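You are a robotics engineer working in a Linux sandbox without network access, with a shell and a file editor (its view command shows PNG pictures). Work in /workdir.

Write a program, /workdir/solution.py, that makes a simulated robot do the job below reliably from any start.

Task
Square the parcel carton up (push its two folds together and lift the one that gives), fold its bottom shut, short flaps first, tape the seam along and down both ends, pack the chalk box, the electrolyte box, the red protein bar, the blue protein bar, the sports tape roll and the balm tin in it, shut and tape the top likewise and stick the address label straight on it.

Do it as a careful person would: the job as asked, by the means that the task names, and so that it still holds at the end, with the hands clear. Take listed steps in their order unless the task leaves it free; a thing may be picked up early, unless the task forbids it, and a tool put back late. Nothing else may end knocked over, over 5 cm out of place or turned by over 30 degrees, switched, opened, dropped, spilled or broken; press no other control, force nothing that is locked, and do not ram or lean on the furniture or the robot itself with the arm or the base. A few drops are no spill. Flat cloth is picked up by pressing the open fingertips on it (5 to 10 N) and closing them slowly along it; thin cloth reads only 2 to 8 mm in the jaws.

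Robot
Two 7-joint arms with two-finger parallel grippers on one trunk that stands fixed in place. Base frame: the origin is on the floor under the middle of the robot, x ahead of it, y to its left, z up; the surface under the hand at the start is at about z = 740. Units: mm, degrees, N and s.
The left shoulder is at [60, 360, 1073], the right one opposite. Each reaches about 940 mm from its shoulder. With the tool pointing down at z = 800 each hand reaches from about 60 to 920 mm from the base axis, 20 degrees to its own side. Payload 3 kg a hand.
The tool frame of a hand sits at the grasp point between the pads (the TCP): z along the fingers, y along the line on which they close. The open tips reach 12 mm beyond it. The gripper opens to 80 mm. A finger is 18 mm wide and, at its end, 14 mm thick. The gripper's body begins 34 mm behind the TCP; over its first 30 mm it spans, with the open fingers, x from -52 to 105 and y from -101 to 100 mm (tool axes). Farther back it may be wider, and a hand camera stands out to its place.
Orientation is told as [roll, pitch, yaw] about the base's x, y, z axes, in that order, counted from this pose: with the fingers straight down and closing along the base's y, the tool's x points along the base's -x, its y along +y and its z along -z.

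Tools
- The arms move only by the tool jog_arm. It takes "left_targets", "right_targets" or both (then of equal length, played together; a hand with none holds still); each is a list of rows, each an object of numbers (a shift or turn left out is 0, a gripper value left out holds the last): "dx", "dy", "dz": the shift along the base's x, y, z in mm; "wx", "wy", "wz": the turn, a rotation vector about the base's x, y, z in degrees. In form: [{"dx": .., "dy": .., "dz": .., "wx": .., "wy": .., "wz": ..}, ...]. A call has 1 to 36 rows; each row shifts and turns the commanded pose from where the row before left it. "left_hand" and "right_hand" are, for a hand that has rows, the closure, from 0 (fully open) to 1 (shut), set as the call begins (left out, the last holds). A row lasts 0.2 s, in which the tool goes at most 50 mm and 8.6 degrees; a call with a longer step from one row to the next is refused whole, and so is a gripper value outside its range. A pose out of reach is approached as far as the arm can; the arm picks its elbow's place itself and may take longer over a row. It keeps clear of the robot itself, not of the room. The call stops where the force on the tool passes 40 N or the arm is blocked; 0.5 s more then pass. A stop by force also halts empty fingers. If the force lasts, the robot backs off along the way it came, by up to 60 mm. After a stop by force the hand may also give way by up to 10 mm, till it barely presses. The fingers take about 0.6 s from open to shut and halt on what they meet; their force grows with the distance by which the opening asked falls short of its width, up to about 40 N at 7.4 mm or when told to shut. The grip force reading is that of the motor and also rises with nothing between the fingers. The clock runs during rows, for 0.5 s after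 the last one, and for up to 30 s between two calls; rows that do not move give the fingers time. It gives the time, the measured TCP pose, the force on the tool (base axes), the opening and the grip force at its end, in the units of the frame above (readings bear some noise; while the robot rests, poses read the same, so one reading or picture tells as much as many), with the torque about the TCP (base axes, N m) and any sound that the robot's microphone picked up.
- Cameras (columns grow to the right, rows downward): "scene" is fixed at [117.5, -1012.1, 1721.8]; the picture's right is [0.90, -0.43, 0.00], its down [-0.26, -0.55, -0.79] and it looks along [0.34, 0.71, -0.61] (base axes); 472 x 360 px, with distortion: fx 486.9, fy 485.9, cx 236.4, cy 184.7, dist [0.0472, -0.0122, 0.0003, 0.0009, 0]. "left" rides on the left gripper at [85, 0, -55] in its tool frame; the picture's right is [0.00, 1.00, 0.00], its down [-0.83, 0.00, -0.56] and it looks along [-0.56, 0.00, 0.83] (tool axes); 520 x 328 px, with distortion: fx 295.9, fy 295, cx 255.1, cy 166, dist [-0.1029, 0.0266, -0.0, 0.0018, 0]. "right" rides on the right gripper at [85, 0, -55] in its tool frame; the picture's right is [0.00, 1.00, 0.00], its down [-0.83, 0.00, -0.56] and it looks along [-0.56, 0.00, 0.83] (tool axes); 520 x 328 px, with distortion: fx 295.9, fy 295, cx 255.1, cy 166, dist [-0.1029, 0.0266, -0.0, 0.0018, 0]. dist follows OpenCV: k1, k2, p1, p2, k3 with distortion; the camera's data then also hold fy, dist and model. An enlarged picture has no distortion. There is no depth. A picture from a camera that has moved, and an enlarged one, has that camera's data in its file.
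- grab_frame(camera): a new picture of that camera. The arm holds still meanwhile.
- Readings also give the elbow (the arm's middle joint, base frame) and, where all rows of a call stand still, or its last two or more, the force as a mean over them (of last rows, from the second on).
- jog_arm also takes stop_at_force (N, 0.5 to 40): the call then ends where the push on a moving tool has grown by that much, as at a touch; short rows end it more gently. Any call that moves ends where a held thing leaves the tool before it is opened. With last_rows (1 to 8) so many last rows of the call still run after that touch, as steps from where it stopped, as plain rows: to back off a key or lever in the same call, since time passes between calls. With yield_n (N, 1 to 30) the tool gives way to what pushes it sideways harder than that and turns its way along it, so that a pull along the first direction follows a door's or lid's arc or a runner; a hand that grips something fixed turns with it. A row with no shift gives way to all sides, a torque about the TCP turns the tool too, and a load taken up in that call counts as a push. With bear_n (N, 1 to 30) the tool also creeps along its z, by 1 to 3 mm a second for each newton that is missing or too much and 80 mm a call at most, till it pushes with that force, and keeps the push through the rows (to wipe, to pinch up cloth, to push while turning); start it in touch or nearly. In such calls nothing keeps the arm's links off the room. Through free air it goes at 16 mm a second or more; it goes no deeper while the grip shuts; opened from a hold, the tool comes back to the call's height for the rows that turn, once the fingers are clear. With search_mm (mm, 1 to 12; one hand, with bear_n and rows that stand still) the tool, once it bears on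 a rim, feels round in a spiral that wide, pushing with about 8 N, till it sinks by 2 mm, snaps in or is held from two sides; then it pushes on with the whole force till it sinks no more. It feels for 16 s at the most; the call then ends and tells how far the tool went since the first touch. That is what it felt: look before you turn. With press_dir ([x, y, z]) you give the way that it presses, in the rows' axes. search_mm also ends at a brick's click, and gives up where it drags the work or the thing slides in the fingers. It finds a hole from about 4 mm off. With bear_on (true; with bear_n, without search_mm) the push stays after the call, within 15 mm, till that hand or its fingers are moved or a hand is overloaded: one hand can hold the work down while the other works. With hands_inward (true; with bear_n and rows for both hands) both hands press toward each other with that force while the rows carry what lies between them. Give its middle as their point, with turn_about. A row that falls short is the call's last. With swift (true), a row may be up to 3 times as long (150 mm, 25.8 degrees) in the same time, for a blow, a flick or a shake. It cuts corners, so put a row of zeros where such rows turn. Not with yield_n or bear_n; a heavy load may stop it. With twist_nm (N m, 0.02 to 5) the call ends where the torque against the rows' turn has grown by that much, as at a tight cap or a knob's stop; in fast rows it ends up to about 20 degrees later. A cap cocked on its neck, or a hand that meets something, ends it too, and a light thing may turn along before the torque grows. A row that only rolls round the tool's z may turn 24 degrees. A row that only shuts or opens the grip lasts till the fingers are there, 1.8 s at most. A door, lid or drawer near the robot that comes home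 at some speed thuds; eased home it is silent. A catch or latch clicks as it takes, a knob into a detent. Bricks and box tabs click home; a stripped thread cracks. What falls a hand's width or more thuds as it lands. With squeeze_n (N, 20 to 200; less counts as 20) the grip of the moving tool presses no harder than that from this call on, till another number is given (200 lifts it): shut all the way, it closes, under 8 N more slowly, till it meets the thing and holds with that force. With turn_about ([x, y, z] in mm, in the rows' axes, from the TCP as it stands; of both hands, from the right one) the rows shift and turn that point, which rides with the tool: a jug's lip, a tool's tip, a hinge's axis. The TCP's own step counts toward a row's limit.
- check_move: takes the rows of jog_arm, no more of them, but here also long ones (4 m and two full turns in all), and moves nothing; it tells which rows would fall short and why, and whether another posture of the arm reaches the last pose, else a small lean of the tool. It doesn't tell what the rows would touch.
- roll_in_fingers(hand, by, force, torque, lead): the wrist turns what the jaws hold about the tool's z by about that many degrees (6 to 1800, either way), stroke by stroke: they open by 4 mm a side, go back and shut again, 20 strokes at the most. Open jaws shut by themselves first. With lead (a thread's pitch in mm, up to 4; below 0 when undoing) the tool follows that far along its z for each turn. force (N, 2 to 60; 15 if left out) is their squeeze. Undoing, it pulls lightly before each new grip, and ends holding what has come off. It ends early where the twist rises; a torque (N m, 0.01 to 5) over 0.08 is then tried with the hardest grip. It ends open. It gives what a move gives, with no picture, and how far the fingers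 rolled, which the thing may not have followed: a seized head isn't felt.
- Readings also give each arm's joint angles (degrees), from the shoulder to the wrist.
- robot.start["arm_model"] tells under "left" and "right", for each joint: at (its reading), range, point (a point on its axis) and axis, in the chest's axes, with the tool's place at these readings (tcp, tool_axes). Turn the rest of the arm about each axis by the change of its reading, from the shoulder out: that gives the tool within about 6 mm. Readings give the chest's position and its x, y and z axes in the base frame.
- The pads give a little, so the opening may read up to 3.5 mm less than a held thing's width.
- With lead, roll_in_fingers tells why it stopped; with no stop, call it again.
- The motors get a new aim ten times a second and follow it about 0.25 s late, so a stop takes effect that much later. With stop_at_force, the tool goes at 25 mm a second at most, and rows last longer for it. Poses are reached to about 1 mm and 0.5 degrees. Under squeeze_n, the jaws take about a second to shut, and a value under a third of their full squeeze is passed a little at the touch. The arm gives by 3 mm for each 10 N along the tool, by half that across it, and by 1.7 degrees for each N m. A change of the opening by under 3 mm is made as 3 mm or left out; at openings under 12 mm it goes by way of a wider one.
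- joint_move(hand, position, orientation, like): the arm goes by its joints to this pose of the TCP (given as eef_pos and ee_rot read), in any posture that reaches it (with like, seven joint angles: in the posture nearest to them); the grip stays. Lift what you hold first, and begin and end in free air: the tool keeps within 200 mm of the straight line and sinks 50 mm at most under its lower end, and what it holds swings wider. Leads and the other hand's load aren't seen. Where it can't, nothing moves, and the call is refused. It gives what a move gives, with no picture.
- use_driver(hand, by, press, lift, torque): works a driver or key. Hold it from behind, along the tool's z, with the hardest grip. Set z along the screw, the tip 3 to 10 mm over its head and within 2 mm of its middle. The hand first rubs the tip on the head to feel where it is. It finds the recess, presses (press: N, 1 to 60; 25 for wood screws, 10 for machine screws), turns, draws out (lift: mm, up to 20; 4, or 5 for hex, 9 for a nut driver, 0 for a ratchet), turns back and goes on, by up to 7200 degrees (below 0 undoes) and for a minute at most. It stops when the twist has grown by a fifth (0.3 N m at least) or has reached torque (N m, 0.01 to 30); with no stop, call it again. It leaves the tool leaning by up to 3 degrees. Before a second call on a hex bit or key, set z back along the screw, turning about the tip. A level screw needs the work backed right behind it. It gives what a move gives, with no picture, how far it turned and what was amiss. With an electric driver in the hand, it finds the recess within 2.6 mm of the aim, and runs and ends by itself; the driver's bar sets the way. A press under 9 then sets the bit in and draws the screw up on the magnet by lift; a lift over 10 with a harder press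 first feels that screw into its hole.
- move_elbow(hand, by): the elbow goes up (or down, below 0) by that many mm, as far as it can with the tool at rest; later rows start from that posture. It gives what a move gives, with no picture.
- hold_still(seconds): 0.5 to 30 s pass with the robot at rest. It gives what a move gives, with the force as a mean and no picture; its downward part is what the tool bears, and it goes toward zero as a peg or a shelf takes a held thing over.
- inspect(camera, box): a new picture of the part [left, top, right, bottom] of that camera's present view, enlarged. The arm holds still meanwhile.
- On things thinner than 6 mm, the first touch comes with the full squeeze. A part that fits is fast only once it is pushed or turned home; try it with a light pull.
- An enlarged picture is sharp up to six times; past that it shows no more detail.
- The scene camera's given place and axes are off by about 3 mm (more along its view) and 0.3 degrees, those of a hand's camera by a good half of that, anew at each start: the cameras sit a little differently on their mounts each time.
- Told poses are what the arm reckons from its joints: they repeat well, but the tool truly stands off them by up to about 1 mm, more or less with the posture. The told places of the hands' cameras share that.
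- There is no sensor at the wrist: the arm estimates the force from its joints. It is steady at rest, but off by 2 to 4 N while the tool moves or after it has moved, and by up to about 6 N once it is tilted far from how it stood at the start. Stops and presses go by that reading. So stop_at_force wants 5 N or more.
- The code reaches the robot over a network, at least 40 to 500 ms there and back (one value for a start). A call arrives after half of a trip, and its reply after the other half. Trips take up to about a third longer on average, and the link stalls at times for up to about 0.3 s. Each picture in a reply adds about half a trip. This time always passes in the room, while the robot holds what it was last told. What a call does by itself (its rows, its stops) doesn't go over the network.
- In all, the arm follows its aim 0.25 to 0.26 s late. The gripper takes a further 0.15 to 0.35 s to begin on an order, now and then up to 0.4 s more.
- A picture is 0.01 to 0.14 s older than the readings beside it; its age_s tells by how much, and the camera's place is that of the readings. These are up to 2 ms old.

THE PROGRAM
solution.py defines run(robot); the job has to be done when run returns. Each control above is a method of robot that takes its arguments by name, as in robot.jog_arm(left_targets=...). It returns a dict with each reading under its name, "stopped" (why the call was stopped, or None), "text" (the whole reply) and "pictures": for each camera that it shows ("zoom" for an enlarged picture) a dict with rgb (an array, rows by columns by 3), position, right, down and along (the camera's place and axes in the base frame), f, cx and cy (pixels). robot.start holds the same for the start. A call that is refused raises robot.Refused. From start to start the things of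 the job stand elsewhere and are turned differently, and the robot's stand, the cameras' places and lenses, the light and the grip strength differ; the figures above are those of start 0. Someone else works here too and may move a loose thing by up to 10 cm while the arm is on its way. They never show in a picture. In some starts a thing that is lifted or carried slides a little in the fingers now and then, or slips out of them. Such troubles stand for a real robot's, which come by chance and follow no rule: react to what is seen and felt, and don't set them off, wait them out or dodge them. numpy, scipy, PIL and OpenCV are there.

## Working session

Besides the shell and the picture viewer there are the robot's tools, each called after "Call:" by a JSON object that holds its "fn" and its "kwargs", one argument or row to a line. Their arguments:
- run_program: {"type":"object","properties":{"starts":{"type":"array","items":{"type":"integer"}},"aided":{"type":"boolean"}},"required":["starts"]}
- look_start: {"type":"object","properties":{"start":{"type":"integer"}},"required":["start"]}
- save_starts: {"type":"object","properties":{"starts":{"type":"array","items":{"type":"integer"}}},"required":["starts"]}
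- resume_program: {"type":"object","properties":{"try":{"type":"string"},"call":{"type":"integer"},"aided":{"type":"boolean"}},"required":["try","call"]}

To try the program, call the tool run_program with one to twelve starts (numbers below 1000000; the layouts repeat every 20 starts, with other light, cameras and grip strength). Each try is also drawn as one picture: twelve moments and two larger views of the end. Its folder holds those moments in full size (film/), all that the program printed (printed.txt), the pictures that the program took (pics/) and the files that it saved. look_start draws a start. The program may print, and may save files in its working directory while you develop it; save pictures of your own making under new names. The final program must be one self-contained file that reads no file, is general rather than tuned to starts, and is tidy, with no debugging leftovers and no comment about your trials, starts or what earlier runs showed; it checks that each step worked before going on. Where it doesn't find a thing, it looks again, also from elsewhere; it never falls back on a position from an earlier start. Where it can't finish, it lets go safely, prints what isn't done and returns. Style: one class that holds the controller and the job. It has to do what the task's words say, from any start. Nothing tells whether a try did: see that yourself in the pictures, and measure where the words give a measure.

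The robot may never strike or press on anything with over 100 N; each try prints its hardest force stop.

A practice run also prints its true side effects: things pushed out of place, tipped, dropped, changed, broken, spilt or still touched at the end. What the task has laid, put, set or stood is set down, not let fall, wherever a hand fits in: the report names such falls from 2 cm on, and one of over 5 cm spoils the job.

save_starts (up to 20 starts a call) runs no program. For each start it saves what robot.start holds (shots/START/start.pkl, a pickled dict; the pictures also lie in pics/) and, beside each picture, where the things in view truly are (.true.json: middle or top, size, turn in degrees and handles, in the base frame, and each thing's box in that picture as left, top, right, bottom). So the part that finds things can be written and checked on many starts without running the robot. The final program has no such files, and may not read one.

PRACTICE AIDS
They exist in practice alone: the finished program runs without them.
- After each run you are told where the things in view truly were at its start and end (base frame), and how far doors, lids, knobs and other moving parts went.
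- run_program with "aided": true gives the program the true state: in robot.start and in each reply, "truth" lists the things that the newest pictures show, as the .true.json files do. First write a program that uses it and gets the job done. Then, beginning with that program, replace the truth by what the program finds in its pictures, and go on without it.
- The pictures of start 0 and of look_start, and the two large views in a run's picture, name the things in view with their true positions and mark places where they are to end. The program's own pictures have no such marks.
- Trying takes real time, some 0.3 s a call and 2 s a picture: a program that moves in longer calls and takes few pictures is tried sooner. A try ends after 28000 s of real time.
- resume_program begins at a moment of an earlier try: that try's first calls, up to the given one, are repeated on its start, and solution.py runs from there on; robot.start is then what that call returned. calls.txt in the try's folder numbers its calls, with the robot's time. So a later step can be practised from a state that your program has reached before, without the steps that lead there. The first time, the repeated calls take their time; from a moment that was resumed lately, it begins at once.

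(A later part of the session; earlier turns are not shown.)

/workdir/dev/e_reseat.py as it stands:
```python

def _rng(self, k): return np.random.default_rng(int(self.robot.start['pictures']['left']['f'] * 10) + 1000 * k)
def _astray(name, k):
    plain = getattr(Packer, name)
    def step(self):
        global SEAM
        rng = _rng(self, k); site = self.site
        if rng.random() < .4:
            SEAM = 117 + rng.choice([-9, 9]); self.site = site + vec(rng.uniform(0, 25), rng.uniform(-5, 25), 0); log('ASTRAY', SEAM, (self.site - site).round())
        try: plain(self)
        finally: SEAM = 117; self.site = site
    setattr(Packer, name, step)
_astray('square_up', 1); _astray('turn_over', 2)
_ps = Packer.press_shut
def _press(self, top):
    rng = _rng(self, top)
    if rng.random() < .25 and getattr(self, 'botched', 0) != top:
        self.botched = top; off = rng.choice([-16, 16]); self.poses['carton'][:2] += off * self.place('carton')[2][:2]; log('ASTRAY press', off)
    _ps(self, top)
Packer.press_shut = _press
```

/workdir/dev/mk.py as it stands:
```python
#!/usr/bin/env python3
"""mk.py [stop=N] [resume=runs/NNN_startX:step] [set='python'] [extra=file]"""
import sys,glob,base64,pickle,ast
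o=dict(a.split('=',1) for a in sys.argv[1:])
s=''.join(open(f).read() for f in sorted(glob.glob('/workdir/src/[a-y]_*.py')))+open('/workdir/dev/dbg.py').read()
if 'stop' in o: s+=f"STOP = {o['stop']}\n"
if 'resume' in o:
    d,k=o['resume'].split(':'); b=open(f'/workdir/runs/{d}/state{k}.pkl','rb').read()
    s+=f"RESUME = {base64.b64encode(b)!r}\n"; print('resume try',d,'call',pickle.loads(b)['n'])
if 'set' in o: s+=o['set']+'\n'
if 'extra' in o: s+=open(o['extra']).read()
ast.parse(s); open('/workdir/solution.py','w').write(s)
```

```bash
cd /workdir && tail -c +42900 src/d_job.py
```

```text
asp(1, far_angle)
        crease(1, far_angle, 68)
        self.wait(5)
        crease(1, 68, 45)
        self.move(left=self.astride(top, 75))
        self.move(left=self.astride(top, 44), step=8)
        self.trace("f2")
        let_go(1, 45)
        self.press_shut(top)
        self.nudge("right", Z * 100 - s * 60)
        self.trace("shut")

    def press_shut(self, top):
        self.move(left=self.astride(top, 0), step=6, jaws=dict(left=66))
        self.move(left=self.astride(top, -7), step=3)
        self.expect(SHUT[top])

    # ---- taping ----

    def seal(self, top):
        """Tapes the seam, puts the gun down and checks the strip."""
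        if not self.taped:
            self.recover("right", "tape gun")
            self.hold_shut(top)
            self.take_gun()
            self.tape(top)
            self.taped = True
            self.put_gun_away(top)
        self.taped = False
        self.check_tape(top)

    def hold_shut(self, top):
        """Sees that the left hand holds both long flaps down, with the carton at the site."""
        for _ in range(4):
            if not self.is_held(top):
                self.back_off("left")
                self.expect(HALF_OPEN[top], 60, 60)
                self.watch()
                self.set_jaws("left", 80)
                self.swing("left", [self.astride(top, 130), self.astride(top, 0)])
                self.move(left=self.astride(top, 60), step=15)
                self.press_shut(top)
                self.trace("again")
            centre, s, far = self.place("carton")
            self.swing("right", [viewpoint(centre + Z * top * 0.7, unit(s + far * 0.6), 35, 380)])
            self.find("carton", "left", "right")
            if self.is_held(top):
                if self.is_at_site():
                    return
                self.reseat(top)
        raise Trouble("it does not come to stand shut at the site")

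    def is_held(self, top):
        _, s, far = self.place("carton")
        off = self.pose("left")[0] - self.astride(top, 0)[0]
        return abs(off @ far) < 10 and abs(off @ s) < 15 and off[2] < 10

    def reseat(self, top):
        """Slides the shut carton back to the site under the fingertips of both hands."""
        self.set_aside("right", "tape gun")
        pose, goal = self.poses["carton"], vec(*self.site[:2], SEAM)
        touch = touching(placed((-85, 0, top), pose), Z, lean(level(pose[2]), 8))
        self.set_jaws("right", 66)
        self.bear_on("right", touch, moved(touch, pose, goal))
        self.move(**{h: [moved(self.aim[h], pose, at) for at in np.linspace(pose, goal, 8)] for h in HANDS}, step=5)
        self.poses["carton"] = goal
        self.trace("reseated")
        self.nudge("right", Z * 80, step=10)

    def put_gun_away(self, top):
        """Lays the gun down: where it belongs, if it is not in the way there or if the top is taped."""
        load = self.loads["right"]
        aside = top == ON_LEGS and leeway("tape gun", self.gun_home, self.site[None])[0] < 0
        seat = self.free_spot("right") if aside else self.gun_home
        self.swing("right", [self.raised("right", moved(load.grip, load.seat, seat), h) for h in (200, 45, 0)])
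        if top == UPRIGHT:
            self.clear_gun_home()
        self.park("left")
        self.put_back("right", seat)
        if not aside:
            self.gun_home = None

    def clear_gun_home(self):
        """Slides the taped carton to the left, if it stands where the gun belongs."""
        shifts = np.outer(range(0, 130, 10), Y)
        for wanted in (5, 0, 0, 0):
            room = leeway("tape gun", self.gun_home, self.place("carton")[0] + shifts, self.poses["carton"][2],
                          OUTLINE, SHUT[UPRIGHT])
            if room[0] >= wanted:
                return
            self.drag_carton(85, UPRIGHT, shifts[np.argmax(room.clip(None, 15))])
            self.park("left")
            self.find("carton", "left")
        raise Trouble("the carton stays in the gun's way")

    def return_gun(self):
        if self.gun_home is not None:
            self.take_gun()
            self.put_gun_away(UPRIGHT)

    def check_tape(self, top):
        """Sees that the carton stays shut, with tape all along its seam and down both ends."""
        centre, s, _ = self.place("carton")
        for hand, inward in zip(HANDS, (-s, s)):
            self.swing(hand, [viewpoint(centre + Z * top, inward, 50, 480)], PARK_POSTURE)
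        views = [self.look(h) for h in HANDS]
        if not self.sight("carton", views):
            raise Trouble("the flaps do not stay shut")
        stations = np.array([(123, top - down) for down in (40, 30, 20, 10)] + [(a, top) for a in range(112, -1, -8)])
        contrast = [taped(view, stations * (side, 1), self.poses["carton"]) for view, side in zip(views, (1, -1))]
        self.trace("tape " + " | ".join(" ".join("%.0f" % (100 * x) for x in c) for c in contrast))
        if np.min(contrast) < 0.15:
            raise Trouble("the strip is not whole")

    def gun_grip(self, pose):
        """The room that the hand has at the gun in a pose, and its grip, which may be off the handle's middle."""
        grips = [(placed(GUN_GRIP + Y * off, pose), rot(Z, pose[2]) @ GUN_TOOL) for off in (0, 8, -8, 16, -16, 23, -23)]
        rooms = [min(6, self.hand_room("right", grip, 80, "tape gun")) for grip in grips]
        return max(rooms), grips[np.argmax(rooms)]

    def take_gun(self):
        """Lifts the tape gun by its handle, which comes to rest against the hand."""
        def off_middle(grip):
            return (grip[0] - placed(GUN_GRIP, self.poses["tape gun"])) * (1, 1, 0)

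        def grasp():
            grip = self.gun_grip(self.poses["tape gun"])[1]
            self.set_jaws("right", min(80, 50 + 2 * np.linalg.norm(off_middle(grip))), 2)
            return [grip]

        self.recover("right", "tape gun")
        grip = self.approach("right", "tape gun", grasp)
        self.move(right=grip, step=10, stop_at_force=14)
        self.set_jaws("right", 0, 6, squeeze_n=200)
        self.gun_seat = self.poses["tape gun"] = self.poses["tape gun"] + off_middle(grip)
        if self.gun_home is None:
            self.gun_home = self.gun_seat
        self.lift("right", "tape gun", grip, GUN_HULL, 22)
        self.trace("lifted", None)

    def roller_in_hand(self):
        """Where the gun's roller is, in the tool's axes; a look at the gun tells if it has slid in the fingers."""
        if not self.holds("right"):
            raise Trouble("the tape gun is not in the fingers")
        load = self.loads["right"]
        quality, seat = fit([carried(self.look("right"), self.pose("right"), load.grip)], HELD_GUN, vec(*load.seat, 0))
        slid = vec((seat[:3] - load.seat) @ level(load.seat[2]), 0, -seat[3])
        self.trace("inhand %.2f %s" % (quality, slid.round(1)), "right")
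        if quality > 0.85 and abs(seat[3]) > 8:
            raise Trouble("the tape gun has turned in the fingers")
        return (GUN_ROLLER - GUN_GRIP + slid * (quality > 0.85)) @ GUN_TOOL

    def tape(self, top):
        """Rolls the gun up the right end, along the seam and down the left end, and cuts the tape there.

        On the ends, the wrist twists on to press the roller; more and more, since the handle prises the jaws open.
        """
        centre, s, far = self.place("carton")

        def gun(along, height, slant, twist=0):
            u, v = s * sin(slant) - Z * cos(slant), -s * cos(slant) - Z * sin(slant)
            tool = np.column_stack([u, v, np.cross(u, v)]) @ GUN_TOOL
            return centre + s * along + Z * (top + height) - tool @ roller, rot(far, twist) @ tool

        def brace(height):
            return centre + far * 76 + s * 60 + Z * (top + 15 + height), lean(-far, 36)

        def roll(step, *stations):
            """Moves the roller on straight lines through (along, height, slant, twist) stations."""
            poses = []
            for station in stations:
                n = int(np.ceil(max(abs(vec(*station) - at) / (step, step, 3, 1.5)))) or 1
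                poses += [gun(*p) for p in np.linspace(at, station, n + 1)[1:]]
                at[:] = station
            self.move(right=poses)
            return self.last["right_wrist_force"][2]

        wall = 123.3 + 12
        at = vec(-wall - 40, 60, 12, 0)
        roller = (GUN_ROLLER - GUN_GRIP) @ GUN_TOOL
        self.swing("right", [gun(*at), gun(-wall, -50, 12, 8), gun(-wall, 12, 12), gun(0, 12, 0), gun(wall, 12, -48),
                             gun(wall, -50, -52, -12), gun(wall + 10, -50, -26)], TAPE_POSTURE)
        roller = self.roller_in_hand()
        roll(30, (-wall - 40, -50, 12, 0), (-wall - 8, -50, 12, 0))
        for twist in (6, 8, 10, 12):
            roll(3, (-wall, -50, 12, at[3]), (-wall, -50, 12, twist))
            self.trace("wall", None)
            if "heard: rip" in self.last["text"]:       # the tape has taken
                break
        else:
            roll(6, (-wall - 8, -50, 12, 0), (-wall - 40, -50, 12, 0))
            raise Trouble("the tape does not take")
        roll(4, (-wall, -2, 12, twist + 4.5))
        self.trace("up", None)
        free = roll(4, (-wall + 1, 5, 12, twist + 1), (-wall + 2, 13, 12, twist - 5), (-wall + 8, 16, 12, 0),
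                    (-wall + 20, 16, 12, 0))
        self.trace("over", None)
        height = next((h for h in np.arange(13.5, -6, -1.5) if roll(3, (-wall + 20, h, 12, 0)) > free + 6), None)
        if height is None:
            raise Trouble("the roller does not meet the top")
        roller, at[1] = roller + GUN_TOOL[0] * (height - 9), 9
        self.trace("felt %.1f" % height, None)
        roll(10, (-20, 8.5, 5, 0))
        self.trace("top", None)
        if self.opening("right") > 25:
            raise Trouble("the roller has caught on something")
        self.move(left=shifted(self.astride(top, 70), s * 40))
        self.swing("left", [shifted(brace(70), s * 30), brace(0)], BRACE_POSTURE)
        self.move(left=brace(15))
        self.move(left=brace(-8), step=4)
        self.trace("brace", None)
        roll(10, (30, 8.5, -13, 0), (wall - 18, 6, -46, 0))
        self.trace("end", None)
        for wide in wall + vec(0, 4, 8):
            roll(4, (wall - 7, 8, -48, 0), (wide - 1, 10, -48, 0), (wide + 3, 2, -48, 0), (wide, -8, -47.5, -2.5))
            borne = roll(4, (wall, -15, -47.5, -6))
            self.trace("corner", None)
            if borne < free + 10:
                break
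        roll(4, (wall, -50, -47.5, -18))
        self.trace("down", None)
        roll(4, (wall + 1, -50, -40, -13), (wall + 7, -50, -26, -9))
        self.trace("cut", None)
        roll(6, (wall + 22, -50, -30, -4))
        roll(30, (wall + 14, -5, -44, 0), (wall + 8, 26, -44, 0), (wall - 20, 32, -44, 0), (30, 50, -15, 0))
        self.trace("away", None)
        self.nudge("left", Z * 80 + far * 20)

    # ---- turning over ----

    def turn_over(self):
        if self.things["carton"] is SHUT[ON_LEGS]:
            self.tip_over()
        if self.things["carton"] is ON_ITS_SIDE:
            self.watch()
            self.stand_up(42, 88.5, 53, OPEN[UPRIGHT], 0, 0, 0, 0)
        self.watch()

    def tip_over(self):
        """Clamps the carton by its end walls and lays it on its side, with the open end toward the robot."""
        def clamp(hand, share, gap, lift=0):
            """The right hand's open fingers turn the carton; a corner of the left hand's shut ones is the pivot."""
            swivel = rot(Z, wrap(SEAM - 5 - heading(s)) * share)
            along, turn = swivel @ s, swivel @ rot(s, 90 * share)
            middle = centre + (goal - centre) * share + Z * (136.5 * cos(90 * share) + 88.5 * sin(90 * share) + lift)
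            axle = middle + turn @ (Z * 5 - far * 42)
            if hand == "left":
                return touching(axle + along * (123.3 + gap), along, rot(s, 42) @ lean(rot(Z, -7) @ -s, 48, False))
            return axle - along * (123.3 + 13.3 + gap), turn @ rot(s, -42) @ lean(s, 81, False)

        goal = self.site + level(SEAM - 95) * 42
        self.move(**{h: [self.aim[h]] * 3 for h in HANDS}, jaws=dict(left=0, right=50))
        for centre, s, far in self.sightings("carton", *HANDS):
            ways = {h: [clamp(h, k, -6, 12) for k in np.linspace(0, 1, 16)] for h in HANDS}
            for h in HANDS:
                self.swing(h, [clamp(h, 0, 40, 90)] + ways[h][::5])
        self.move(**{h: [clamp(h, 0, 25, 20), clamp(h, 0, 15)] for h in HANDS}, step=20)
        self.move(**{h: clamp(h, 0, -6) for h in HANDS}, step=3)
        self.trace("clamped")
        self.move(**{h: ways[h][:8] for h in HANDS}, step=15, turn=5)
        self.expect(ON_ITS_SIDE, at=(self.site, SEAM - 185))
        self.move(**{h: ways[h][8:] for h in HANDS}, step=15, turn=5)
        self.trace("tipped")
        self.move(**{h: clamp(h, 1, -6) for h in HANDS}, step=3)
        self.move(**{h: clamp(h, 1, 15) for h in HANDS}, step=4)
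        self.move(**{h: clamp(h, 1, 60, 120) for h in HANDS}, step=25)
        self.trace("lies")

    # ---- packing ----

    def pack(self, name):
        if name in self.dropped and self.lies_inside(name):
            return self.poses.pop(name, None)
        if "left" not in self.loads:
            self.pick(name)
        self.dropped.add(name)
        self.put_in(name)
        if not self.lies_inside(name):
            raise Trouble("it is not to be seen in the carton")

    def lies_inside(self, name):
        """Looks into the carton from above and tells if an item's colour shows there."""
        centre, _, far = self.place("carton")
        self.swing("left", [viewpoint(centre + Z * 50, far, 3, 400)])
        view = self.look("left")
        part = share(view, [block(200, 140, 20, 60)], self.poses["carton"], ITEMS[name].colour)
        self.inside(name, view, part)
        return part > 0.004

    def near(self, name):
        """An item and those around it, the nearest first."""
        gaps = {other: np.linalg.norm(self.place(other)[0] - self.place(name)[0]) for other in self.poses}
        return [other for other in sorted(gaps, key=gaps.get) if other in ITEMS and gaps[other] < 180]

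    def look_round(self, name):
        self.swing("left", [overlook(np.maximum(self.place(name)[0], (450, -np.inf, 0)))])
        view = self.look("left")
        for other in self.near(name):
            self.sight(other, [view])

    def access(self, name, pose):
        """The room that the left hand has at an item, among the other things and beside the arm's own base."""
        return min(max(self.hand_room("left", grip, ITEMS[name].width + 26, name) for grip in grips(name, pose)),
                   np.linalg.norm((pose - self.arms["left"].points[0])[:2]) - 330)

    def pick(self, name):
        """Lifts an item by its narrow sides."""
        def merit(grip):
            return (3 * min(10, self.hand_room("left", grip, width + 26, name))
                    + min(20, self.plan("left", [shifted(grip, Z * 45), grip])[0])
                    + 2 * grip[1][:, 0] @ self.aim["left"][1][:, 0])

        def grasp():
            if self.access(name, self.poses[name]) < -12:
                raise Trouble(f"the hand has no room at the {name}")
            return [max(grips(name, self.poses[name]), key=merit)]

        width = ITEMS[name].width
        if name not in self.poses:
            self.fallen.add(name)
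        self.recover("left", name)
        self.free_item(name)
        self.set_jaws("left", width + 26)
        grip = self.approach("left", name, grasp)
        self.trace("room %d" % self.hand_room("left", grip, width + 26, name), None)
        self.move(left=grip, step=10, stop_at_force=14)
        if abs(self.set_jaws("left", 0, 7, squeeze_n=20) - ITEMS[name].height) < 4:
            self.things[name] = FORMS[name][1]
            raise Trouble(f"the {name} stands on its edge")
        self.lift("left", name, grip, THINGS[name].shape()[0], width - 1)

    def free_item(self, name):
        """Gives the hand room at an item: rakes it into the open or, if it is hemmed in, moves a neighbour away."""
        for _ in range(5):
            self.look_round(name)
            free = [other for other in self.near(name) if self.access(other, self.poses[other]) >= 0]
            if name in free:
                return
            if not self.rake(name, 26 if free else self.access(name, self.poses[name]) + 20):
                if not free:
                    return
                self.pick(free[0])
                self.put_back("left", self.free_spot("left"))

    def rake(self, name, least):
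        """Draws an item over the table with the fingertips, if a stroke has at least this merit; tells if it did."""
        def strokes(shift):
            """The merit and the poses of a stroke, for each way to hold the hand."""
            goal = (centre + shift)[:2]
            access = min(self.access(name, vec(*goal, yaw)) for yaw in (self.poses[name][2], heading(shift) + 90))
            lane = min(self.room(outline + np.linspace(0.3, 1, 5)[:, None, None] * shift, name).min(),
                       (goal - self.corners[0]).min() - 45, (self.corners[1] - goal).min() - 45)
            for rank, (turn, tilt, camera_behind) in enumerate(RAKES):
                behind = ((outline - centre) @ unit(shift)).min() - 14 - 12 * abs(sin(turn))
                start = centre + unit(shift) * behind + Z * 26, lean(level(heading(shift) + turn), tilt, camera_behind)
                poses = [self.raised("left", start, 130), shifted(start, Z * 45), start, shifted(start, shift)]
                room = min(8, lane, *[self.hand_room("left", pose, 14, name) for pose in poses[2:]])
                yield min(access, 20) + min(2 * room, 10 * room) - rank - 0.03 * np.linalg.norm(shift), poses

        self.set_jaws("left", 14)
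        shifts = [level(a) * d for a in range(0, 360, 15) for d in range(40, 181, 20)]
        for centre, _, _ in self.sightings(name, "left"):
            outline = placed(np.vstack([THINGS[name].shape()[0] * (k, 1, 1) for k in (0, 0.5, 1)]), self.poses[name])
            best = sorted((stroke for shift in shifts for stroke in strokes(shift)), key=lambda stroke: stroke[0])[-32:]
            merit, way = max(best, key=lambda stroke: stroke[0] + 3 * min(10, self.plan("left", stroke[1])[0]))
            if merit < least:
                return False
            self.swing("left", way)
        shift = way[3][0] - way[2][0]
        self.trace("rake %s merit %d plan %d lean %d cam %d" % (shift.round(), merit, self.plan("left", way)[0], wrap(heading(way[2][1][:, 2]) - heading(shift)), 100 * way[2][1][2, 0]), None)
        self.move(left=way[1], stop_at_force=14)
        self.move(left=way[2], step=8, stop_at_force=12)
        self.move(left=way[3], step=8, stop_at_force=12, may_stop=True)
        self.nudge("left", Z * 60 - unit(shift) * 8, step=20)
        self.move(left=self.raised("left", self.aim["left"], 130))
        self.poses[name] = self.poses[name] + shift
        return True

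    def put_in(self, name):
        """Sets the item in the left hand down on its pile."""
        it = ITEMS[name]

        def at(height, inward=0):
            return centre + far * it.side * (it.reach - inward) + Z * height, lean(far * it.side, it.tilt)

        low = it.floor + max(it.height - 4, 17) + 1.5
        for centre, _, far in self.sightings("carton", *HANDS):
            self.swing("left", [at(330), at(low)])
        if not self.holds("left"):
            raise Trouble("it is not in the fingers")
        self.move(left=at(225, 14))
        why = self.move(left=[at(168, 14), at(166), at(low)], step=8, stop_at_force=10, may_stop=True)
        self.trace("in %s %.1f" % (bool(why), self.pose("left")[0][2] - TABLE - low), "left")
        if self.pose("left")[0][2] > TABLE + min(low + 40, UPRIGHT - 10):
            raise Trouble("it does not go down")
        self.release("left", it.width + 16)
        self.move(left=[at(168), at(230)], step=15)
        self.move(left=at(330))

    # ---- the label ----

    def take_label(self):
        """Scoops the label's free end up with the lower finger, pinches it and lifts it off the feeder."""
        def grasp(side, skew):
            tool = frame(d * cos(54) - Z * sin(54), Z * side) @ rot(Y, skew)
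            return centre - d * 35 + Z * 76.5 - tool[:, 2] * 12, tool

        def way(how):
            return [shifted(grasp(*how), by) for by in (Z * 65 - d * 24, -d * 24, 0, Z * 19 + d * 5, Z * 110)]

        def merit(how):
            return (min(15, self.plan("right", way(how))[0]) - abs(how[1]) / 5
                    + min(10, self.hand_room("right", way(how)[1], 36, "label")))

        self.set_jaws("right", 36)
        centre, d, _ = self.place("label")
        how = max([(side, skew) for side in (1, -1) for skew in (0, 20, -20)], key=merit)
        for centre, d, _ in self.sightings("label", "right"):
            self.swing("right", way(how))
        self.move(right=way(how)[1], step=20)
        self.move(right=way(how)[2:4], step=4)
        self.trace("scooped", "right")
        self.set_jaws("right", 0)
        self.trace("label %d %d" % how, "right")
        self.move(right=way(how)[4], step=5)
        left_over = share(self.look("right"), THINGS["label"].shape(), self.poses["label"], "white")
        self.trace("peeled %.2f" % left_over, "right")
        if left_over > 0.5:
            raise Trouble("it stays on the feeder")
        self.loads["right"] = Load("label", self.poses["label"], grasp(*how), block(50, 50, 20, 110), 0)

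    def stick_label(self):
        """Lays the label on the near flap, along the seam, presses it down all over and sees that it lies straight."""
        def hold(height):
            back = np.interp(height, [34, 50, 70, 85], [103, 98, 86, 73.5])
            load = self.loads["right"]
            tool = rot(far, 54 - 40) @ rot(Z, heading(s) - load.seat[2]) @ load.grip[1]
            return middle + s * (62 - back) + Z * height + 12 * (s * cos(40) - Z * sin(40) - tool[:, 2]), tool

        def dab(along, height):
            return middle + s * along + Z * (14.9 + height), lean(-s, 30)

        self.set_jaws("left", 30)
        for centre, s, far in self.sightings("carton", "left"):
            middle = centre - far * 43.5 + Z * UPRIGHT
            if "right" in self.loads:
                self.swing("right", [hold(130), hold(34)])
            self.swing("left", [dab(130, 90), dab(45, 0), dab(-50, 0)])
        self.trace("over", "left")
        if "right" in self.loads:
            self.move(right=[hold(h) for h in (85, 70, 50, 34)], step=6)
            self.move(left=dab(42, 15))
            self.move(left=dab(42, -3), step=3)
            self.trace("press", "left")
            self.release("right", 16)
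            self.nudge("right", -s * 32 + Z * 8, step=3)
            self.nudge("right", -s * 60 + Z * 80)
        for opening in (4, 30, 50):
            self.move(left=[dab(45, 8)] * 3, jaws=dict(left=opening), step=20)
            self.move(left=[dab(along, h) for along in np.linspace(45, -50, 7) for h in (5, 1, -3, -3, 5)], step=20)
        self.nudge("left", Z * 100 + s * 40)
        self.watch()
        quality, pose = fit([self.look(h) for h in HANDS], STUCK_LABEL, vec(*middle[:2], heading(s)))
        self.trace("end q%.2f s %.1f far %.1f turn %.1f" % (quality, (pose - self.place("carton")[0]) @ s,
                   (pose - self.place("carton")[0]) @ far, pose[2] - self.poses["carton"][2]), "left")
        if quality < 0.8 or abs(wrap(pose[2] - self.poses["carton"][2], 180)) > 6:
            raise Trouble("it does not lie flat and straight")


def run(robot):
    Packer(robot).run()
```

```bash
cd /workdir && sed -i "s/^def _rng.*/def _rng(self, k): return np.random.default_rng(int(self.robot.start['pictures']['left']['rgb'].astype(np.int64).sum()) + 1000 * int(k))/" dev/e_reseat.py && head -3 dev/e_reseat.py && python3 dev/mk.py set='MAXT=8' extra=dev/e_reseat.py && cat dev/dbg.py
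```

```text
def _rng(self, k): return np.random.default_rng(int(self.robot.start['pictures']['left']['rgb'].astype(np.int64).sum()) + 1000 * int(k))
def _astray(name, k):


# ---- DEBUG ----
import json, time, pickle, base64, traceback
from PIL import Image
ARM_MODEL = {'left': {'at': [1.29, -12.35, 0.11, 143.59, -0.06, 48.71, 1.34], 'range': [[-164.0, 164.0], [-99.0, 99.0], [-164.0, 164.0], [6.0, 174.0], [-164.0, 164.0], [-33.0, 179.0], [-209.0, 119.0]], 'point': [[60.0, 360.0, 0.0], [60.0, 360.0, 0.0], [-7.6, 361.5, 308.7], [73.0, 359.5, 326.3], [416.0, 351.3, 135.3], [416.0, 351.3, 135.3], [504.1, 349.2, 28.3]], 'axis': [[0.0, 0.0, -1.0], [0.0225, 0.9997, 0.0], [0.2139, -0.0048, -0.9768], [0.0244, 0.9997, 0.0004], [-0.7518, 0.0181, 0.6592], [0.0251, 0.9997, 0.0012], [-0.0009, -0.0012, 1.0]], 'slides': [False, False, False, False, False, False, False], 'tcp': [504.2, 349.3, -71.7], 'tool_axes': [[-1.0, 0.0018, -0.0009], [0.0018, 1.0, 0.0012], [0.0009, 0.0012, -1.0]]}, 'right': {'at': [30.84, -3.15, 4.28, 127.99, 0.32, 55.28, 34.98], 'range': [[-164.0, 164.0], [-99.0, 99.0], [-164.0, 164.0], [6.0, 174.0], [-164.0, 164.0], [-33.0, 179.0], [-209.0, 119.0]], 'point': [[60.0, -360.0, 0.0], [60.0, -360.0, 0.0], [45.1, -368.9, 315.5], [112.5, -321.5, 320.0], [409.2, -113.6, 168.3], [409.2, -113.6, 168.3], [481.1, -63.4, 61.1]], 'axis': [[0.0, 0.0, 1.0], [-0.5126, 0.8586, 0.0], [-0.0471, -0.0281, 0.9985], [-0.5752, 0.818, -0.0041], [0.6726, 0.4701, -0.5715], [-0.5726, 0.8198, 0.0005], [-0.0023, -0.001, -1.0]], 'slides': [False, False, False, False, False, False, False], 'tcp': [480.9, -63.5, -38.9], 'tool_axes': [[-1.0, 0.0008, 0.0023], [0.0008, 1.0, -0.001], [-0.0023, -0.001, -1.0]]}}
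MAXT = 4; PICS = True; JOINTS = (); STOP = None; RESUME = None; TORQUE = ()
PAL = dict(table=(60,90,110),grey=(128,128,128),card=(190,140,90),red=(255,0,0),green=(0,200,0),blue=(0,0,255),purple=(170,0,220),yellow=(255,255,0),orange=(255,130,0),white=(255,255,255),black=(0,0,0),hidden=(255,170,200))
SHAPES = dict(FLAT=FLAT, LYING=LYING_TUBE, STANDING=STANDING_TUBE, SIDE=ON_ITS_SIDE, **{f'{n}{t}': d[t] for n, d in dict(OPEN=OPEN, HALF=HALF_OPEN, SHUT=SHUT).items() for t in d})
def shape_name(t): return [n for n, s in SHAPES.items() if s is t][0]
def log(*a):
    print(*a, file=open('log.txt', 'a'))
class Stop(BaseException): pass
class Proxy:
    def __init__(s, r): s.r = r; s.n = 0; s.start = r.start; s.Refused = r.Refused; s.heard = []; s.T = {}
    def __getattr__(s, name):
        def call(**k):
            s.n += 1
            try: rep = getattr(s.r, name)(**k)
            except s.Refused as w: log('   refused', name, str(w)[:100]); raise
            s.heard += [l.split(':', 1)[-1].strip() for l in rep['text'].split('\n') if 'heard' in l]
            if name == 'grab_frame': s.T = {t['name']: t for t in rep.get('truth', [])}
            if rep['stopped'] and not k.get('stop_at_force'): log('   STOPPED #%d' % s.n, name, rep['stopped'][:150])
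            return rep
        return call
def _keep(pic, name):
    Image.fromarray(pic['rgb']).save(f'{name}.png')
    json.dump({k: (v.tolist() if isinstance(v, np.ndarray) else v) for k, v in pic.items() if k != 'rgb'}, open(f'{name}.json', 'w'))
def _state(self):
    return dict(n=self.robot.n, cameras=self.cameras, poses=self.poses, shape=shape_name(self.things['carton']), site=self.site, loads={h: tuple(l) for h, l in self.loads.items()}, aim=self.aim,
                extra={k: v for k, v in vars(self).items() if k not in ('robot', 'last', 'arms', 'aim', 'loads', 'cameras', 'things', 'poses', 'site', 'raw', 'steps', 'truths', 'pic')}, model=self.robot.start['arm_model'])
def _trace(self, tag, cam='scene'):
    self.k = getattr(self, 'k', 0) + 1
    if tag.startswith('=='):
        self.step = getattr(self, 'step', -1) + 1
        pickle.dump(_state(self), open(f'state{self.step}.pkl', 'wb'))
        log(tag, 'step', self.step, '#%d' % self.robot.n, 't%.0f' % self.last['clock'])
        if STOP is not None and self.step >= STOP: raise Stop
        return
    T = {}
    if PICS and cam:
        _keep(self.robot.grab_frame(camera=cam)['pictures'][cam], f't{self.k:03d}_' + tag.split()[0]); T = self.robot.T
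    c = T.get('parcel carton', {})
    if tag.startswith('inhand') and 'red tape gun' in T:
        g = T['red tape gun']; p, R = self.pose('right'); a, b = [GUN_GRIP + GUN_TOOL @ R.T @ (np.array(x) - p) for x in (g['centre'], g['handles'][0])]; tag += ' true %s %s' % (a.round(), b.round())
    ang = {''.join(w[0] for w in n.split()[2:]) if not n.startswith('parcel carton b') else 'k' + ''.join(w[0] for w in n.split()[3:]): t['now'] for n, t in T.items() if 'now' in t}
    f = lambda h: str(np.round(self.last[h + '_wrist_force']).astype(int).tolist()).replace(' ', '') + (' T' + str(np.round(self.last[h + '_ft_torque'], 2).tolist()).replace(' ', '') if h in TORQUE else '') + ' o%.1f' % self.opening(h) + (' g%.0f' % self.last[h + '_grasp_force'] if tag.startswith('lifted') and h == 'right' else '') + ' m%.0f' % np.degrees(np.minimum(self.joints(h) - self.arms[h].low, self.arms[h].high - self.joints(h))).min()
    log(f'{self.k}', tag, '#%d t%.0f' % (self.robot.n, self.last['clock']), *([[int(x) for x in c['centre']], c.get('yaw'), c.get('tilt')] if c else []), ' '.join(f'{k}={v:.0f}' for k, v in sorted(ang.items()) if abs(v) > 2.5 and abs(v - 90) > 2.5), 'L', f('left'), 'R', f('right'), *dict.fromkeys(self.robot.heard))
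    self.robot.heard = []
def _true(self, name, pose):
    T = self.truths
    if name != 'carton':
        t = [t for n, t in T.items() if n.endswith({'label': 'address label'}.get(name, name))]
        return '' if not t or name == 'leaflet' else 'err %.1f %.1f %.1f' % (*(pose[:2] - t[0]['centre'][:2]), wrap(pose[2] - t[0]['yaw'], 90))
    s = shape_name(self.things[name]); cs = []; ss = []
    if s == 'FLAT' and 'parcel carton' in T:
        t = T['parcel carton']; return 'err %.1f %.1f %.1f' % (*(pose[:2] - t['centre'][:2] - 85 * level(t['yaw'])[:2]), wrap(pose[2] - t['yaw'], 90))
    if s[:4] in ('OPEN', 'HALF', 'SHUT'):
        for n, t in T.items():
            if 'flap' in n and 'pivot' in t:
                ax = unit(vec(*t['axis'][:2], 0)); long = n.split()[2] in ('front', 'back'); nr = np.cross(ax, Z)
                cs.append(min([vec(*t['pivot'][:2], 0) + k * nr * (87 if long else 121.5) for k in (1, -1)], key=lambda p: np.linalg.norm(p[:2] - pose[:2])))
                if long: ss.append(wrap(pose[2] - heading(ax), 180))
        if cs: return 'err %.1f %.1f %.1f' % (*(pose[:2] - np.mean(cs, 0)[:2]), np.mean(ss) if ss else np.nan)
    return ' '.join('%.0f' % t['now'] for n, t in T.items() if 'now' in t and 'flap' not in n)
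def _seen(self, name, matches, views):
    self.k = getattr(self, 'k', 0) + 1
    quality, pose, thing = max(matches, key=lambda m: m[0])
    if name in self.fallen:
        log('      forms', *['%.2f' % max([m[0] for m in matches if m[2] is f] + [0]) for f in FORMS[name]], *[(t['centre'], t['yaw'], t['tilt']) for n, t in self.truths.items() if n.endswith(name)])
    log(f'{self.k}   see', shape_name(thing) if name == 'carton' else name, 'q%.2f' % quality, None if pose is None else pose.round().astype(int).tolist(), '' if pose is None else _true(self, name, pose), '' if quality >= thing.least else 'FAIL')
    if len(views) <= 2:
        ims = []
        for v in views:
            im = np.array([PAL[c] for c in COLOURS], np.uint8)[v.colour]; raw = self.raw.get(id(v.colour), im).copy()
            if pose is not None:
                w, c = silhouette(v, thing.shape(*pose[3:]), pose); m = (c > 127).astype(np.uint8); e = m - cv2.erode(m, np.ones((3, 3))); im[w][e > 0] = raw[w][e > 0] = (0, 255, 255)
            ims.append(np.vstack([raw, im]))
        Image.fromarray(np.hstack(ims)).save(f's{self.k:03d}_{name.split()[0]}.png')
        pickle.dump(dict(name=name, shape=shape_name(self.things['carton']), pose=pose, before=self.poses.get(name), views=[tuple(v) for v in views], truth=self.truths), open(f's{self.k:03d}.pkl', 'wb'))
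        self.truths = {}
_snap = Packer.snap; _look = Packer.look
def _snap2(self, hand):
    pic = _snap(self, hand); self.truths.update(self.robot.T); self.pic = pic
    return pic
def _look2(self, hand):
    v = _look(self, hand); p = self.pic
    self.raw = dict(list(self.raw.items())[-3:]); self.raw[id(v.colour)] = cv2.undistort(p['rgb'], np.array([[p['f'], 0, p['cx']], [0, p['fy'], p['cy']], [0, 0, 1]]), np.array(p['dist'])); del self.pic
    return v
def _planned(self, hand, room, path):
    if room < 8: log('      plan', hand, 'room %.0f' % room, path[0][0].round())
_move = Packer.move; _tj = Packer.turn_joints
def _move2(self, *a, **k):
    try: return _move(self, *a, **k)
    finally:
        for h in JOINTS:
            if h in k: log('      q', h[0], np.degrees(self.joints(h)).round().astype(int).tolist(), self.pose(h)[0].round().astype(int).tolist())
def _tj2(self, hand, goal, *a):
    _tj(self, hand, goal, *a)
    if hand in JOINTS: log('      J', np.degrees(goal).round().astype(int).tolist(), '->', np.degrees(self.joints(hand)).round().astype(int).tolist())
def _trouble(self):
    log('TROUBLE', *[f'{f.name}:{f.lineno}' for f in traceback.extract_tb(__import__('sys').exc_info()[2])][1:-1], repr(__import__('sys').exc_info()[1])[:200]); self.trace('trouble')
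    for h in HANDS: log('    ', h, self.pose(h)[0].round().astype(int).tolist(), np.degrees(self.joints(h)).round().astype(int).tolist())
    self.troubles = getattr(self, 'troubles', 0) + 1
    if self.troubles > MAXT: raise Stop
def _inside(self, name, view, spots):
    self.k += 1; c, s, far = self.place('carton'); t = [t for n, t in self.truths.items() if n.endswith(name)]
    log(self.k, '  inside', name, '%.4f' % spots, *[('true', int((t['centre'] - c) @ s), int((t['centre'] - c) @ far), int(t['centre'][2] - TABLE), int(wrap(t['yaw'] - heading(s), 90)), t['tilt']) for t in t])
    Image.fromarray(np.vstack([self.raw[id(view.colour)], np.array([PAL[c] for c in COLOURS], np.uint8)[view.colour]])).save(f's{self.k:03d}_inside.png'); self.truths = {}
Packer.trace = _trace; Packer.seen = _seen; Packer.planned = _planned; Packer.snap = _snap2; Packer.look = _look2; Packer.move = _move2; Packer.turn_joints = _tj2; Packer.trouble = _trouble; Packer.inside = _inside
def begin(robot):
    S = pickle.loads(base64.b64decode(RESUME)) if RESUME else None
    if 'arm_model' not in robot.start: robot.start['arm_model'] = S['model'] if S else ARM_MODEL
    b = Packer(Proxy(robot)); b.raw = {}; b.truths = {}
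    if S:
        b.robot.n = S['n']; b.things['carton'] = SHAPES[S['shape']]; vars(b).update(S['extra']); b.step -= 1
        for k in ('cameras', 'poses', 'site', 'aim'): setattr(b, k, S[k])
        b.loads = {h: Load(*l) for h, l in S['loads'].items()}
        steps = b.steps; first = b.step + 1; b.steps = lambda: steps()[first:]
    return b
def run(robot):
    b = begin(robot); t0 = time.process_time()
    try: b.run()
    except Stop: pass
    except Exception: log(traceback.format_exc()); raise
    log('end t%.0f cpu %.0f' % (b.last['clock'], time.process_time() - t0))
```

Call:
{"fn": "run_program", "kwargs": {
  "starts": [190,191,192,193,194,195,196,197,198,202,205,208],
  "aided": true
}}

```text
start 190: the program ran to its end; ended at 521 s after 296 calls; force stops 0; side effects: none; picture: runs/098_start190/film.png
truly, at the start (base frame, mm): parcel carton middle [588.0, 15.0, 742.0], turned -90.0 degrees; chalk box middle [784.0, 39.0, 757.0], turned 159.0 degrees; parcel carton inside top [543.0, 15.0, 828.0], turned -90.0 degrees; electrolyte box middle [683.0, 218.0, 753.0], turned -129.0 degrees; red protein bar middle [449.0, 349.0, 749.0], turned 103.0 degrees; blue protein bar middle [548.0, 220.0, 749.0], turned -94.0 degrees; sports tape roll middle [573.0, 413.0, 752.0], turned -169.0 degrees; balm tin middle [742.0, 323.0, 751.0], turned -67.0 degrees; address label middle [663.0, -515.0, 815.0], turned -90.0 degrees; parcel carton back bottom flap middle [494.0, -155.0, 752.0], turned to 0.0 degrees (shut 90.0, open 0.0); parcel carton back wall middle [588.0, -155.0, 752.0], turned to 178.0 degrees (shut 90.0, open 0.0); parcel carton right bottom flap middle [498.0, -190.0, 745.0], turned to -0.0 degrees (shut 90.0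, open 0.0); parcel carton right wall middle [588.0, -190.0, 745.0], turned to 2.0 degrees (shut 90.0, open 0.0); parcel carton front bottom flap middle [494.0, 15.0, 742.0], turned to 0.0 degrees (shut 90.0, open 0.0); parcel carton back top flap middle [682.0, -155.0, 752.0], turned to 0.0 degrees (shut 90.0, open 0.0); parcel carton left bottom flap middle [498.0, 50.0, 749.0], turned to 0.0 degrees (shut 90.0, open 0.0)
truly, at the end (base frame, mm): parcel carton middle [463.0, -70.0, 876.0], turned -54.0 degrees; chalk box middle [640.0, 319.0, 757.0], turned 159.0 degrees; parcel carton inside top [534.0, -19.0, 921.0], turned -54.0 degrees; electrolyte box middle [683.0, 218.0, 753.0], turned -129.0 degrees; red protein bar middle [449.0, 349.0, 749.0], turned 103.0 degrees; blue protein bar middle [551.0, 240.0, 749.0], turned -93.0 degrees; balm tin middle [742.0, 323.0, 751.0], turned -67.0 degrees; address label middle [663.0, -515.0, 815.0], turned -90.0 degrees; parcel carton left bottom flap middle [465.0, 75.0, 966.0], turned to 0.2 degrees (shut 90.0, open 0.0); parcel carton front bottom flap middle [464.0, -70.0, 970.0], turned to 1.0 degrees (shut 90.0, open 0.0); parcel carton right bottom flap middle [608.0, -121.0, 966.0], turned to 0.1 degrees (shut 90.0, open 0.0); parcel carton back bottom flap middle [610.0, 25.0, 970.0], turned to -1.0 degrees (shut 90.0, open 0.0); parcel carton left wall middle [465.0, 76.0, 876.0], turned to 86.7 degrees (shut 90.0, open 0.0)
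truly, parts that move: parcel carton back bottom flap turns from 90 (shut) to 0 (open) degrees: 0 at the start, -2.1 to 0.2 on the way, -1 at the end; parcel carton back wall turns from 90 (shut) to 0 (open) degrees: 178 at the start, 47 to 178 on the way, 93.3 at the end; parcel carton right bottom flap turns from 90 (shut) to 0 (open) degrees: -0 at the start, -0.4 to 0.3 on the way, 0.1 at the end; parcel carton right wall turns from 90 (shut) to 0 (open) degrees: 2 at the start, 2 to 133 on the way, 86.7 at the end; parcel carton front bottom flap turns from 90 (shut) to 0 (open) degrees: 0 at the start, 0 to 1.1 on the way, 1 at the end; parcel carton back top flap turns from 90 (shut) to 0 (open) degrees: 0 at the start, 0 to 1.1 on the way, 1.1 at the end; parcel carton left bottom flap turns from 90 (shut) to 0 (open) degrees: 0 at the start, -0.1 to 0.2 on the way, 0.2 at the end; parcel carton left top flap turns from 90 (shut) to 0 (open) degrees: 0 at the start, 0 to 0 on the way, 0 at the end
Trouble in trying to fold the bottom shut: the left arm does not reach
Trouble in trying to fold the bottom shut: the carton does not stay in one place
Trouble in trying to fold the bottom shut: the carton does not stay in one place
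Trouble in trying to fold the bottom shut: the right arm does not reach
Not done: fold the bottom shut, tape the bottom, keep the room free, turn the carton over, pack the chalk box, pack the electrolyte box, pack the red protein bar, pack the blue protein bar, pack the sports tape roll, pack the balm tin, fold the top shut, tape the top, take the label, stick the label on, put the tape gun back.

start 191: the program ran to its end; ended at 1279 s after 710 calls; force stops 0; side effects: none; picture: runs/098_start191/film.png
truly, at the start (base frame, mm): chalk box middle [649.0, 121.0, 757.0], turned -161.0 degrees; parcel carton inside top [449.0, -64.0, 828.0], turned -77.0 degrees; electrolyte box middle [674.0, 249.0, 753.0], turned 44.0 degrees; red protein bar middle [470.0, 218.0, 749.0], turned 99.0 degrees; blue protein bar middle [731.0, 18.0, 749.0], turned -64.0 degrees; sports tape roll middle [417.0, 349.0, 752.0], turned -122.0 degrees; balm tin middle [555.0, 301.0, 751.0], turned 106.0 degrees; address label middle [570.0, -622.0, 815.0], turned -68.0 degrees; parcel carton back top flap middle [622.0, -198.0, 752.0], turned to 0.0 degrees (shut 90.0, open 0.0); parcel carton back wall middle [531.0, -219.0, 752.0], turned to 178.0 degrees (shut 90.0, open 0.0); parcel carton left top flap middle [572.0, 1.0, 749.0], turned to 0.0 degrees (shut 90.0, open 0.0); red tape gun middle [513.0, -440.0, 769.0], turned 0.0 degrees; parcel carton right bottom flap middle [451.0, -274.0, 745.0], turned to -0.0 degrees (shut 90.0, open 0.0); parcel carton back bottom flap middle [439.0, -241.0, 752.0], turned to 0.0 degrees (shut 90.0, open 0.0); parcel carton front top flap middle [583.0, -32.0, 742.0], turned to 0.0 degrees (shut 90.0, open 0.0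); parcel carton left wall middle [484.0, -20.0, 749.0], turned to 2.0 degrees (shut 90.0, open 0.0)
truly, at the end (base frame, mm): parcel carton middle [617.0, 1.0, 792.0], turned -61.0 degrees; address label middle [507.0, -61.0, 845.0], turned 29.0 degrees
truly, parts that move: parcel carton back top flap turns from 90 (shut) to 0 (open) degrees: 0 at the start, -2.6 to 90.3 on the way, 90.2 at the end; parcel carton back wall turns from 90 (shut) to 0 (open) degrees: 178 at the start, 47.2 to 178 on the way, 90.2 at the end; parcel carton left top flap turns from 90 (shut) to 0 (open) degrees: 0 at the start, 0 to 120.2 on the way, 89.9 at the end; parcel carton right bottom flap turns from 90 (shut) to 0 (open) degrees: -0 at the start, -0 to 120.3 on the way, 89.7 at the end; parcel carton back bottom flap turns from 90 (shut) to 0 (open) degrees: 0 at the start, -2.1 to 90.3 on the way, 90 at the end; parcel carton front top flap turns from 90 (shut) to 0 (open) degrees: 0 at the start, -1.6 to 90.3 on the way, 90.2 at the end; parcel carton left wall turns from 90 (shut) to 0 (open) degrees: 2 at the start, 2 to 132.8 on the way, 89.8 at the end; parcel carton left bottom flap turns from 90 (shut) to 0 (open) degrees: 0 at the start, -0.2 to 120.1 on the way, 89.7 at the end
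The parcel is packed, taped and labelled.

start 192: the program ran to its end; ended at 421 s after 287 calls; force stops 0; side effects: none; picture: runs/098_start192/film.png
truly, at the start (base frame, mm): parcel carton middle [588.0, 37.0, 742.0], turned -81.0 degrees; chalk box middle [737.0, 275.0, 757.0], turned -23.0 degrees; parcel carton inside top [544.0, 30.0, 828.0], turned -81.0 degrees; electrolyte box middle [505.0, 341.0, 753.0], turned -173.0 degrees; red protein bar middle [508.0, 217.0, 749.0], turned 21.0 degrees; blue protein bar middle [616.0, 245.0, 749.0], turned -115.0 degrees; sports tape roll middle [565.0, 428.0, 752.0], turned -73.0 degrees; balm tin middle [877.0, 270.0, 751.0], turned 40.0 degrees; address label middle [777.0, -461.0, 815.0], turned -122.0 degrees; parcel carton back wall middle [616.0, -131.0, 752.0], turned to 178.0 degrees (shut 90.0, open 0.0); parcel carton right wall middle [622.0, -165.0, 745.0], turned to 2.0 degrees (shut 90.0, open 0.0); parcel carton back bottom flap middle [523.0, -146.0, 752.0], turned to 0.0 degrees (shut 90.0, open 0.0); parcel carton right bottom flap middle [533.0, -180.0, 745.0], turned to -0.0 degrees (shut 90.0, open 0.0); parcel carton back top flap middle [708.0, -115.0, 752.0], turned to 0.0 degrees (shut 90.0, open 0.0); red tape gun middle [682.0, -299.0, 769.0], turned 4.0 degrees; parcel carton front bottom flap middle [495.0, 22.0, 742.0], turned to 0.0 degrees (shut 90.0, open 0.0)
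truly, at the end (base frame, mm): parcel carton middle [529.0, -55.0, 876.0], turned -54.0 degrees; chalk box middle [737.0, 275.0, 757.0], turned -23.0 degrees; parcel carton inside top [599.0, -4.0, 921.0], turned -54.0 degrees; electrolyte box middle [505.0, 341.0, 753.0], turned -173.0 degrees; red protein bar middle [505.0, 243.0, 749.0], turned 13.0 degrees; blue protein bar middle [640.0, 279.0, 749.0], turned -121.0 degrees; sports tape roll middle [565.0, 428.0, 752.0], turned -73.0 degrees; address label middle [777.0, -461.0, 815.0], turned -122.0 degrees; parcel carton left bottom flap middle [531.0, 91.0, 966.0], turned to 0.3 degrees (shut 90.0, open 0.0); parcel carton front bottom flap middle [529.0, -55.0, 970.0], turned to 0.5 degrees (shut 90.0, open 0.0); parcel carton right bottom flap middle [673.0, -106.0, 966.0], turned to 0.3 degrees (shut 90.0, open 0.0); parcel carton left wall middle [531.0, 92.0, 876.0], turned to 87.3 degrees (shut 90.0, open 0.0); parcel carton back bottom flap middle [675.0, 41.0, 970.0], turned to -1.0 degrees (shut 90.0, open 0.0)
truly, parts that move: parcel carton back wall turns from 90 (shut) to 0 (open) degrees: 178 at the start, 46.7 to 178 on the way, 92.7 at the end; parcel carton right wall turns from 90 (shut) to 0 (open) degrees: 2 at the start, 2 to 133.3 on the way, 87.3 at the end; parcel carton back bottom flap turns from 90 (shut) to 0 (open) degrees: 0 at the start, -2 to 0.7 on the way, -1 at the end; parcel carton right bottom flap turns from 90 (shut) to 0 (open) degrees: -0 at the start, -0.2 to 0.3 on the way, 0.3 at the end; parcel carton back top flap turns from 90 (shut) to 0 (open) degrees: 0 at the start, 0 to 0.9 on the way, 0.9 at the end; parcel carton front bottom flap turns from 90 (shut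) to 0 (open) degrees: 0 at the start, 0 to 0.6 on the way, 0.5 at the end; parcel carton left wall turns from 90 (shut) to 0 (open) degrees: 2 at the start, 2 to 133.3 on the way, 87.3 at the end; parcel carton front top flap turns from 90 (shut) to 0 (open) degrees: 0 at the start, 0 to 1 on the way, 0.7 at the end
Trouble in trying to fold the bottom shut: right hand out of reach, approached as far as the arm can: row 1 (row 1: the arm is stretched; short by 20.0 mm and 0.0 degrees)
Trouble in trying to fold the bottom shut: the carton does not stay in one place
Trouble in trying to fold the bottom shut: the carton does not stay in one place
Trouble in trying to fold the bottom shut: right hand out of reach, approached as far as the arm can: row 1 (row 1: the arm is stretched; short by 15.0 mm and 1.0 degrees)
Not done: fold the bottom shut, tape the bottom, keep the room free, turn the carton over, pack the chalk box, pack the electrolyte box, pack the red protein bar, pack the blue protein bar, pack the sports tape roll, pack the balm tin, fold the top shut, tape the top, take the label, stick the label on, put the tape gun back.

start 193: the program ran to its end; ended at 507 s after 272 calls; force stops 0; side effects: none; picture: runs/098_start193/film.png
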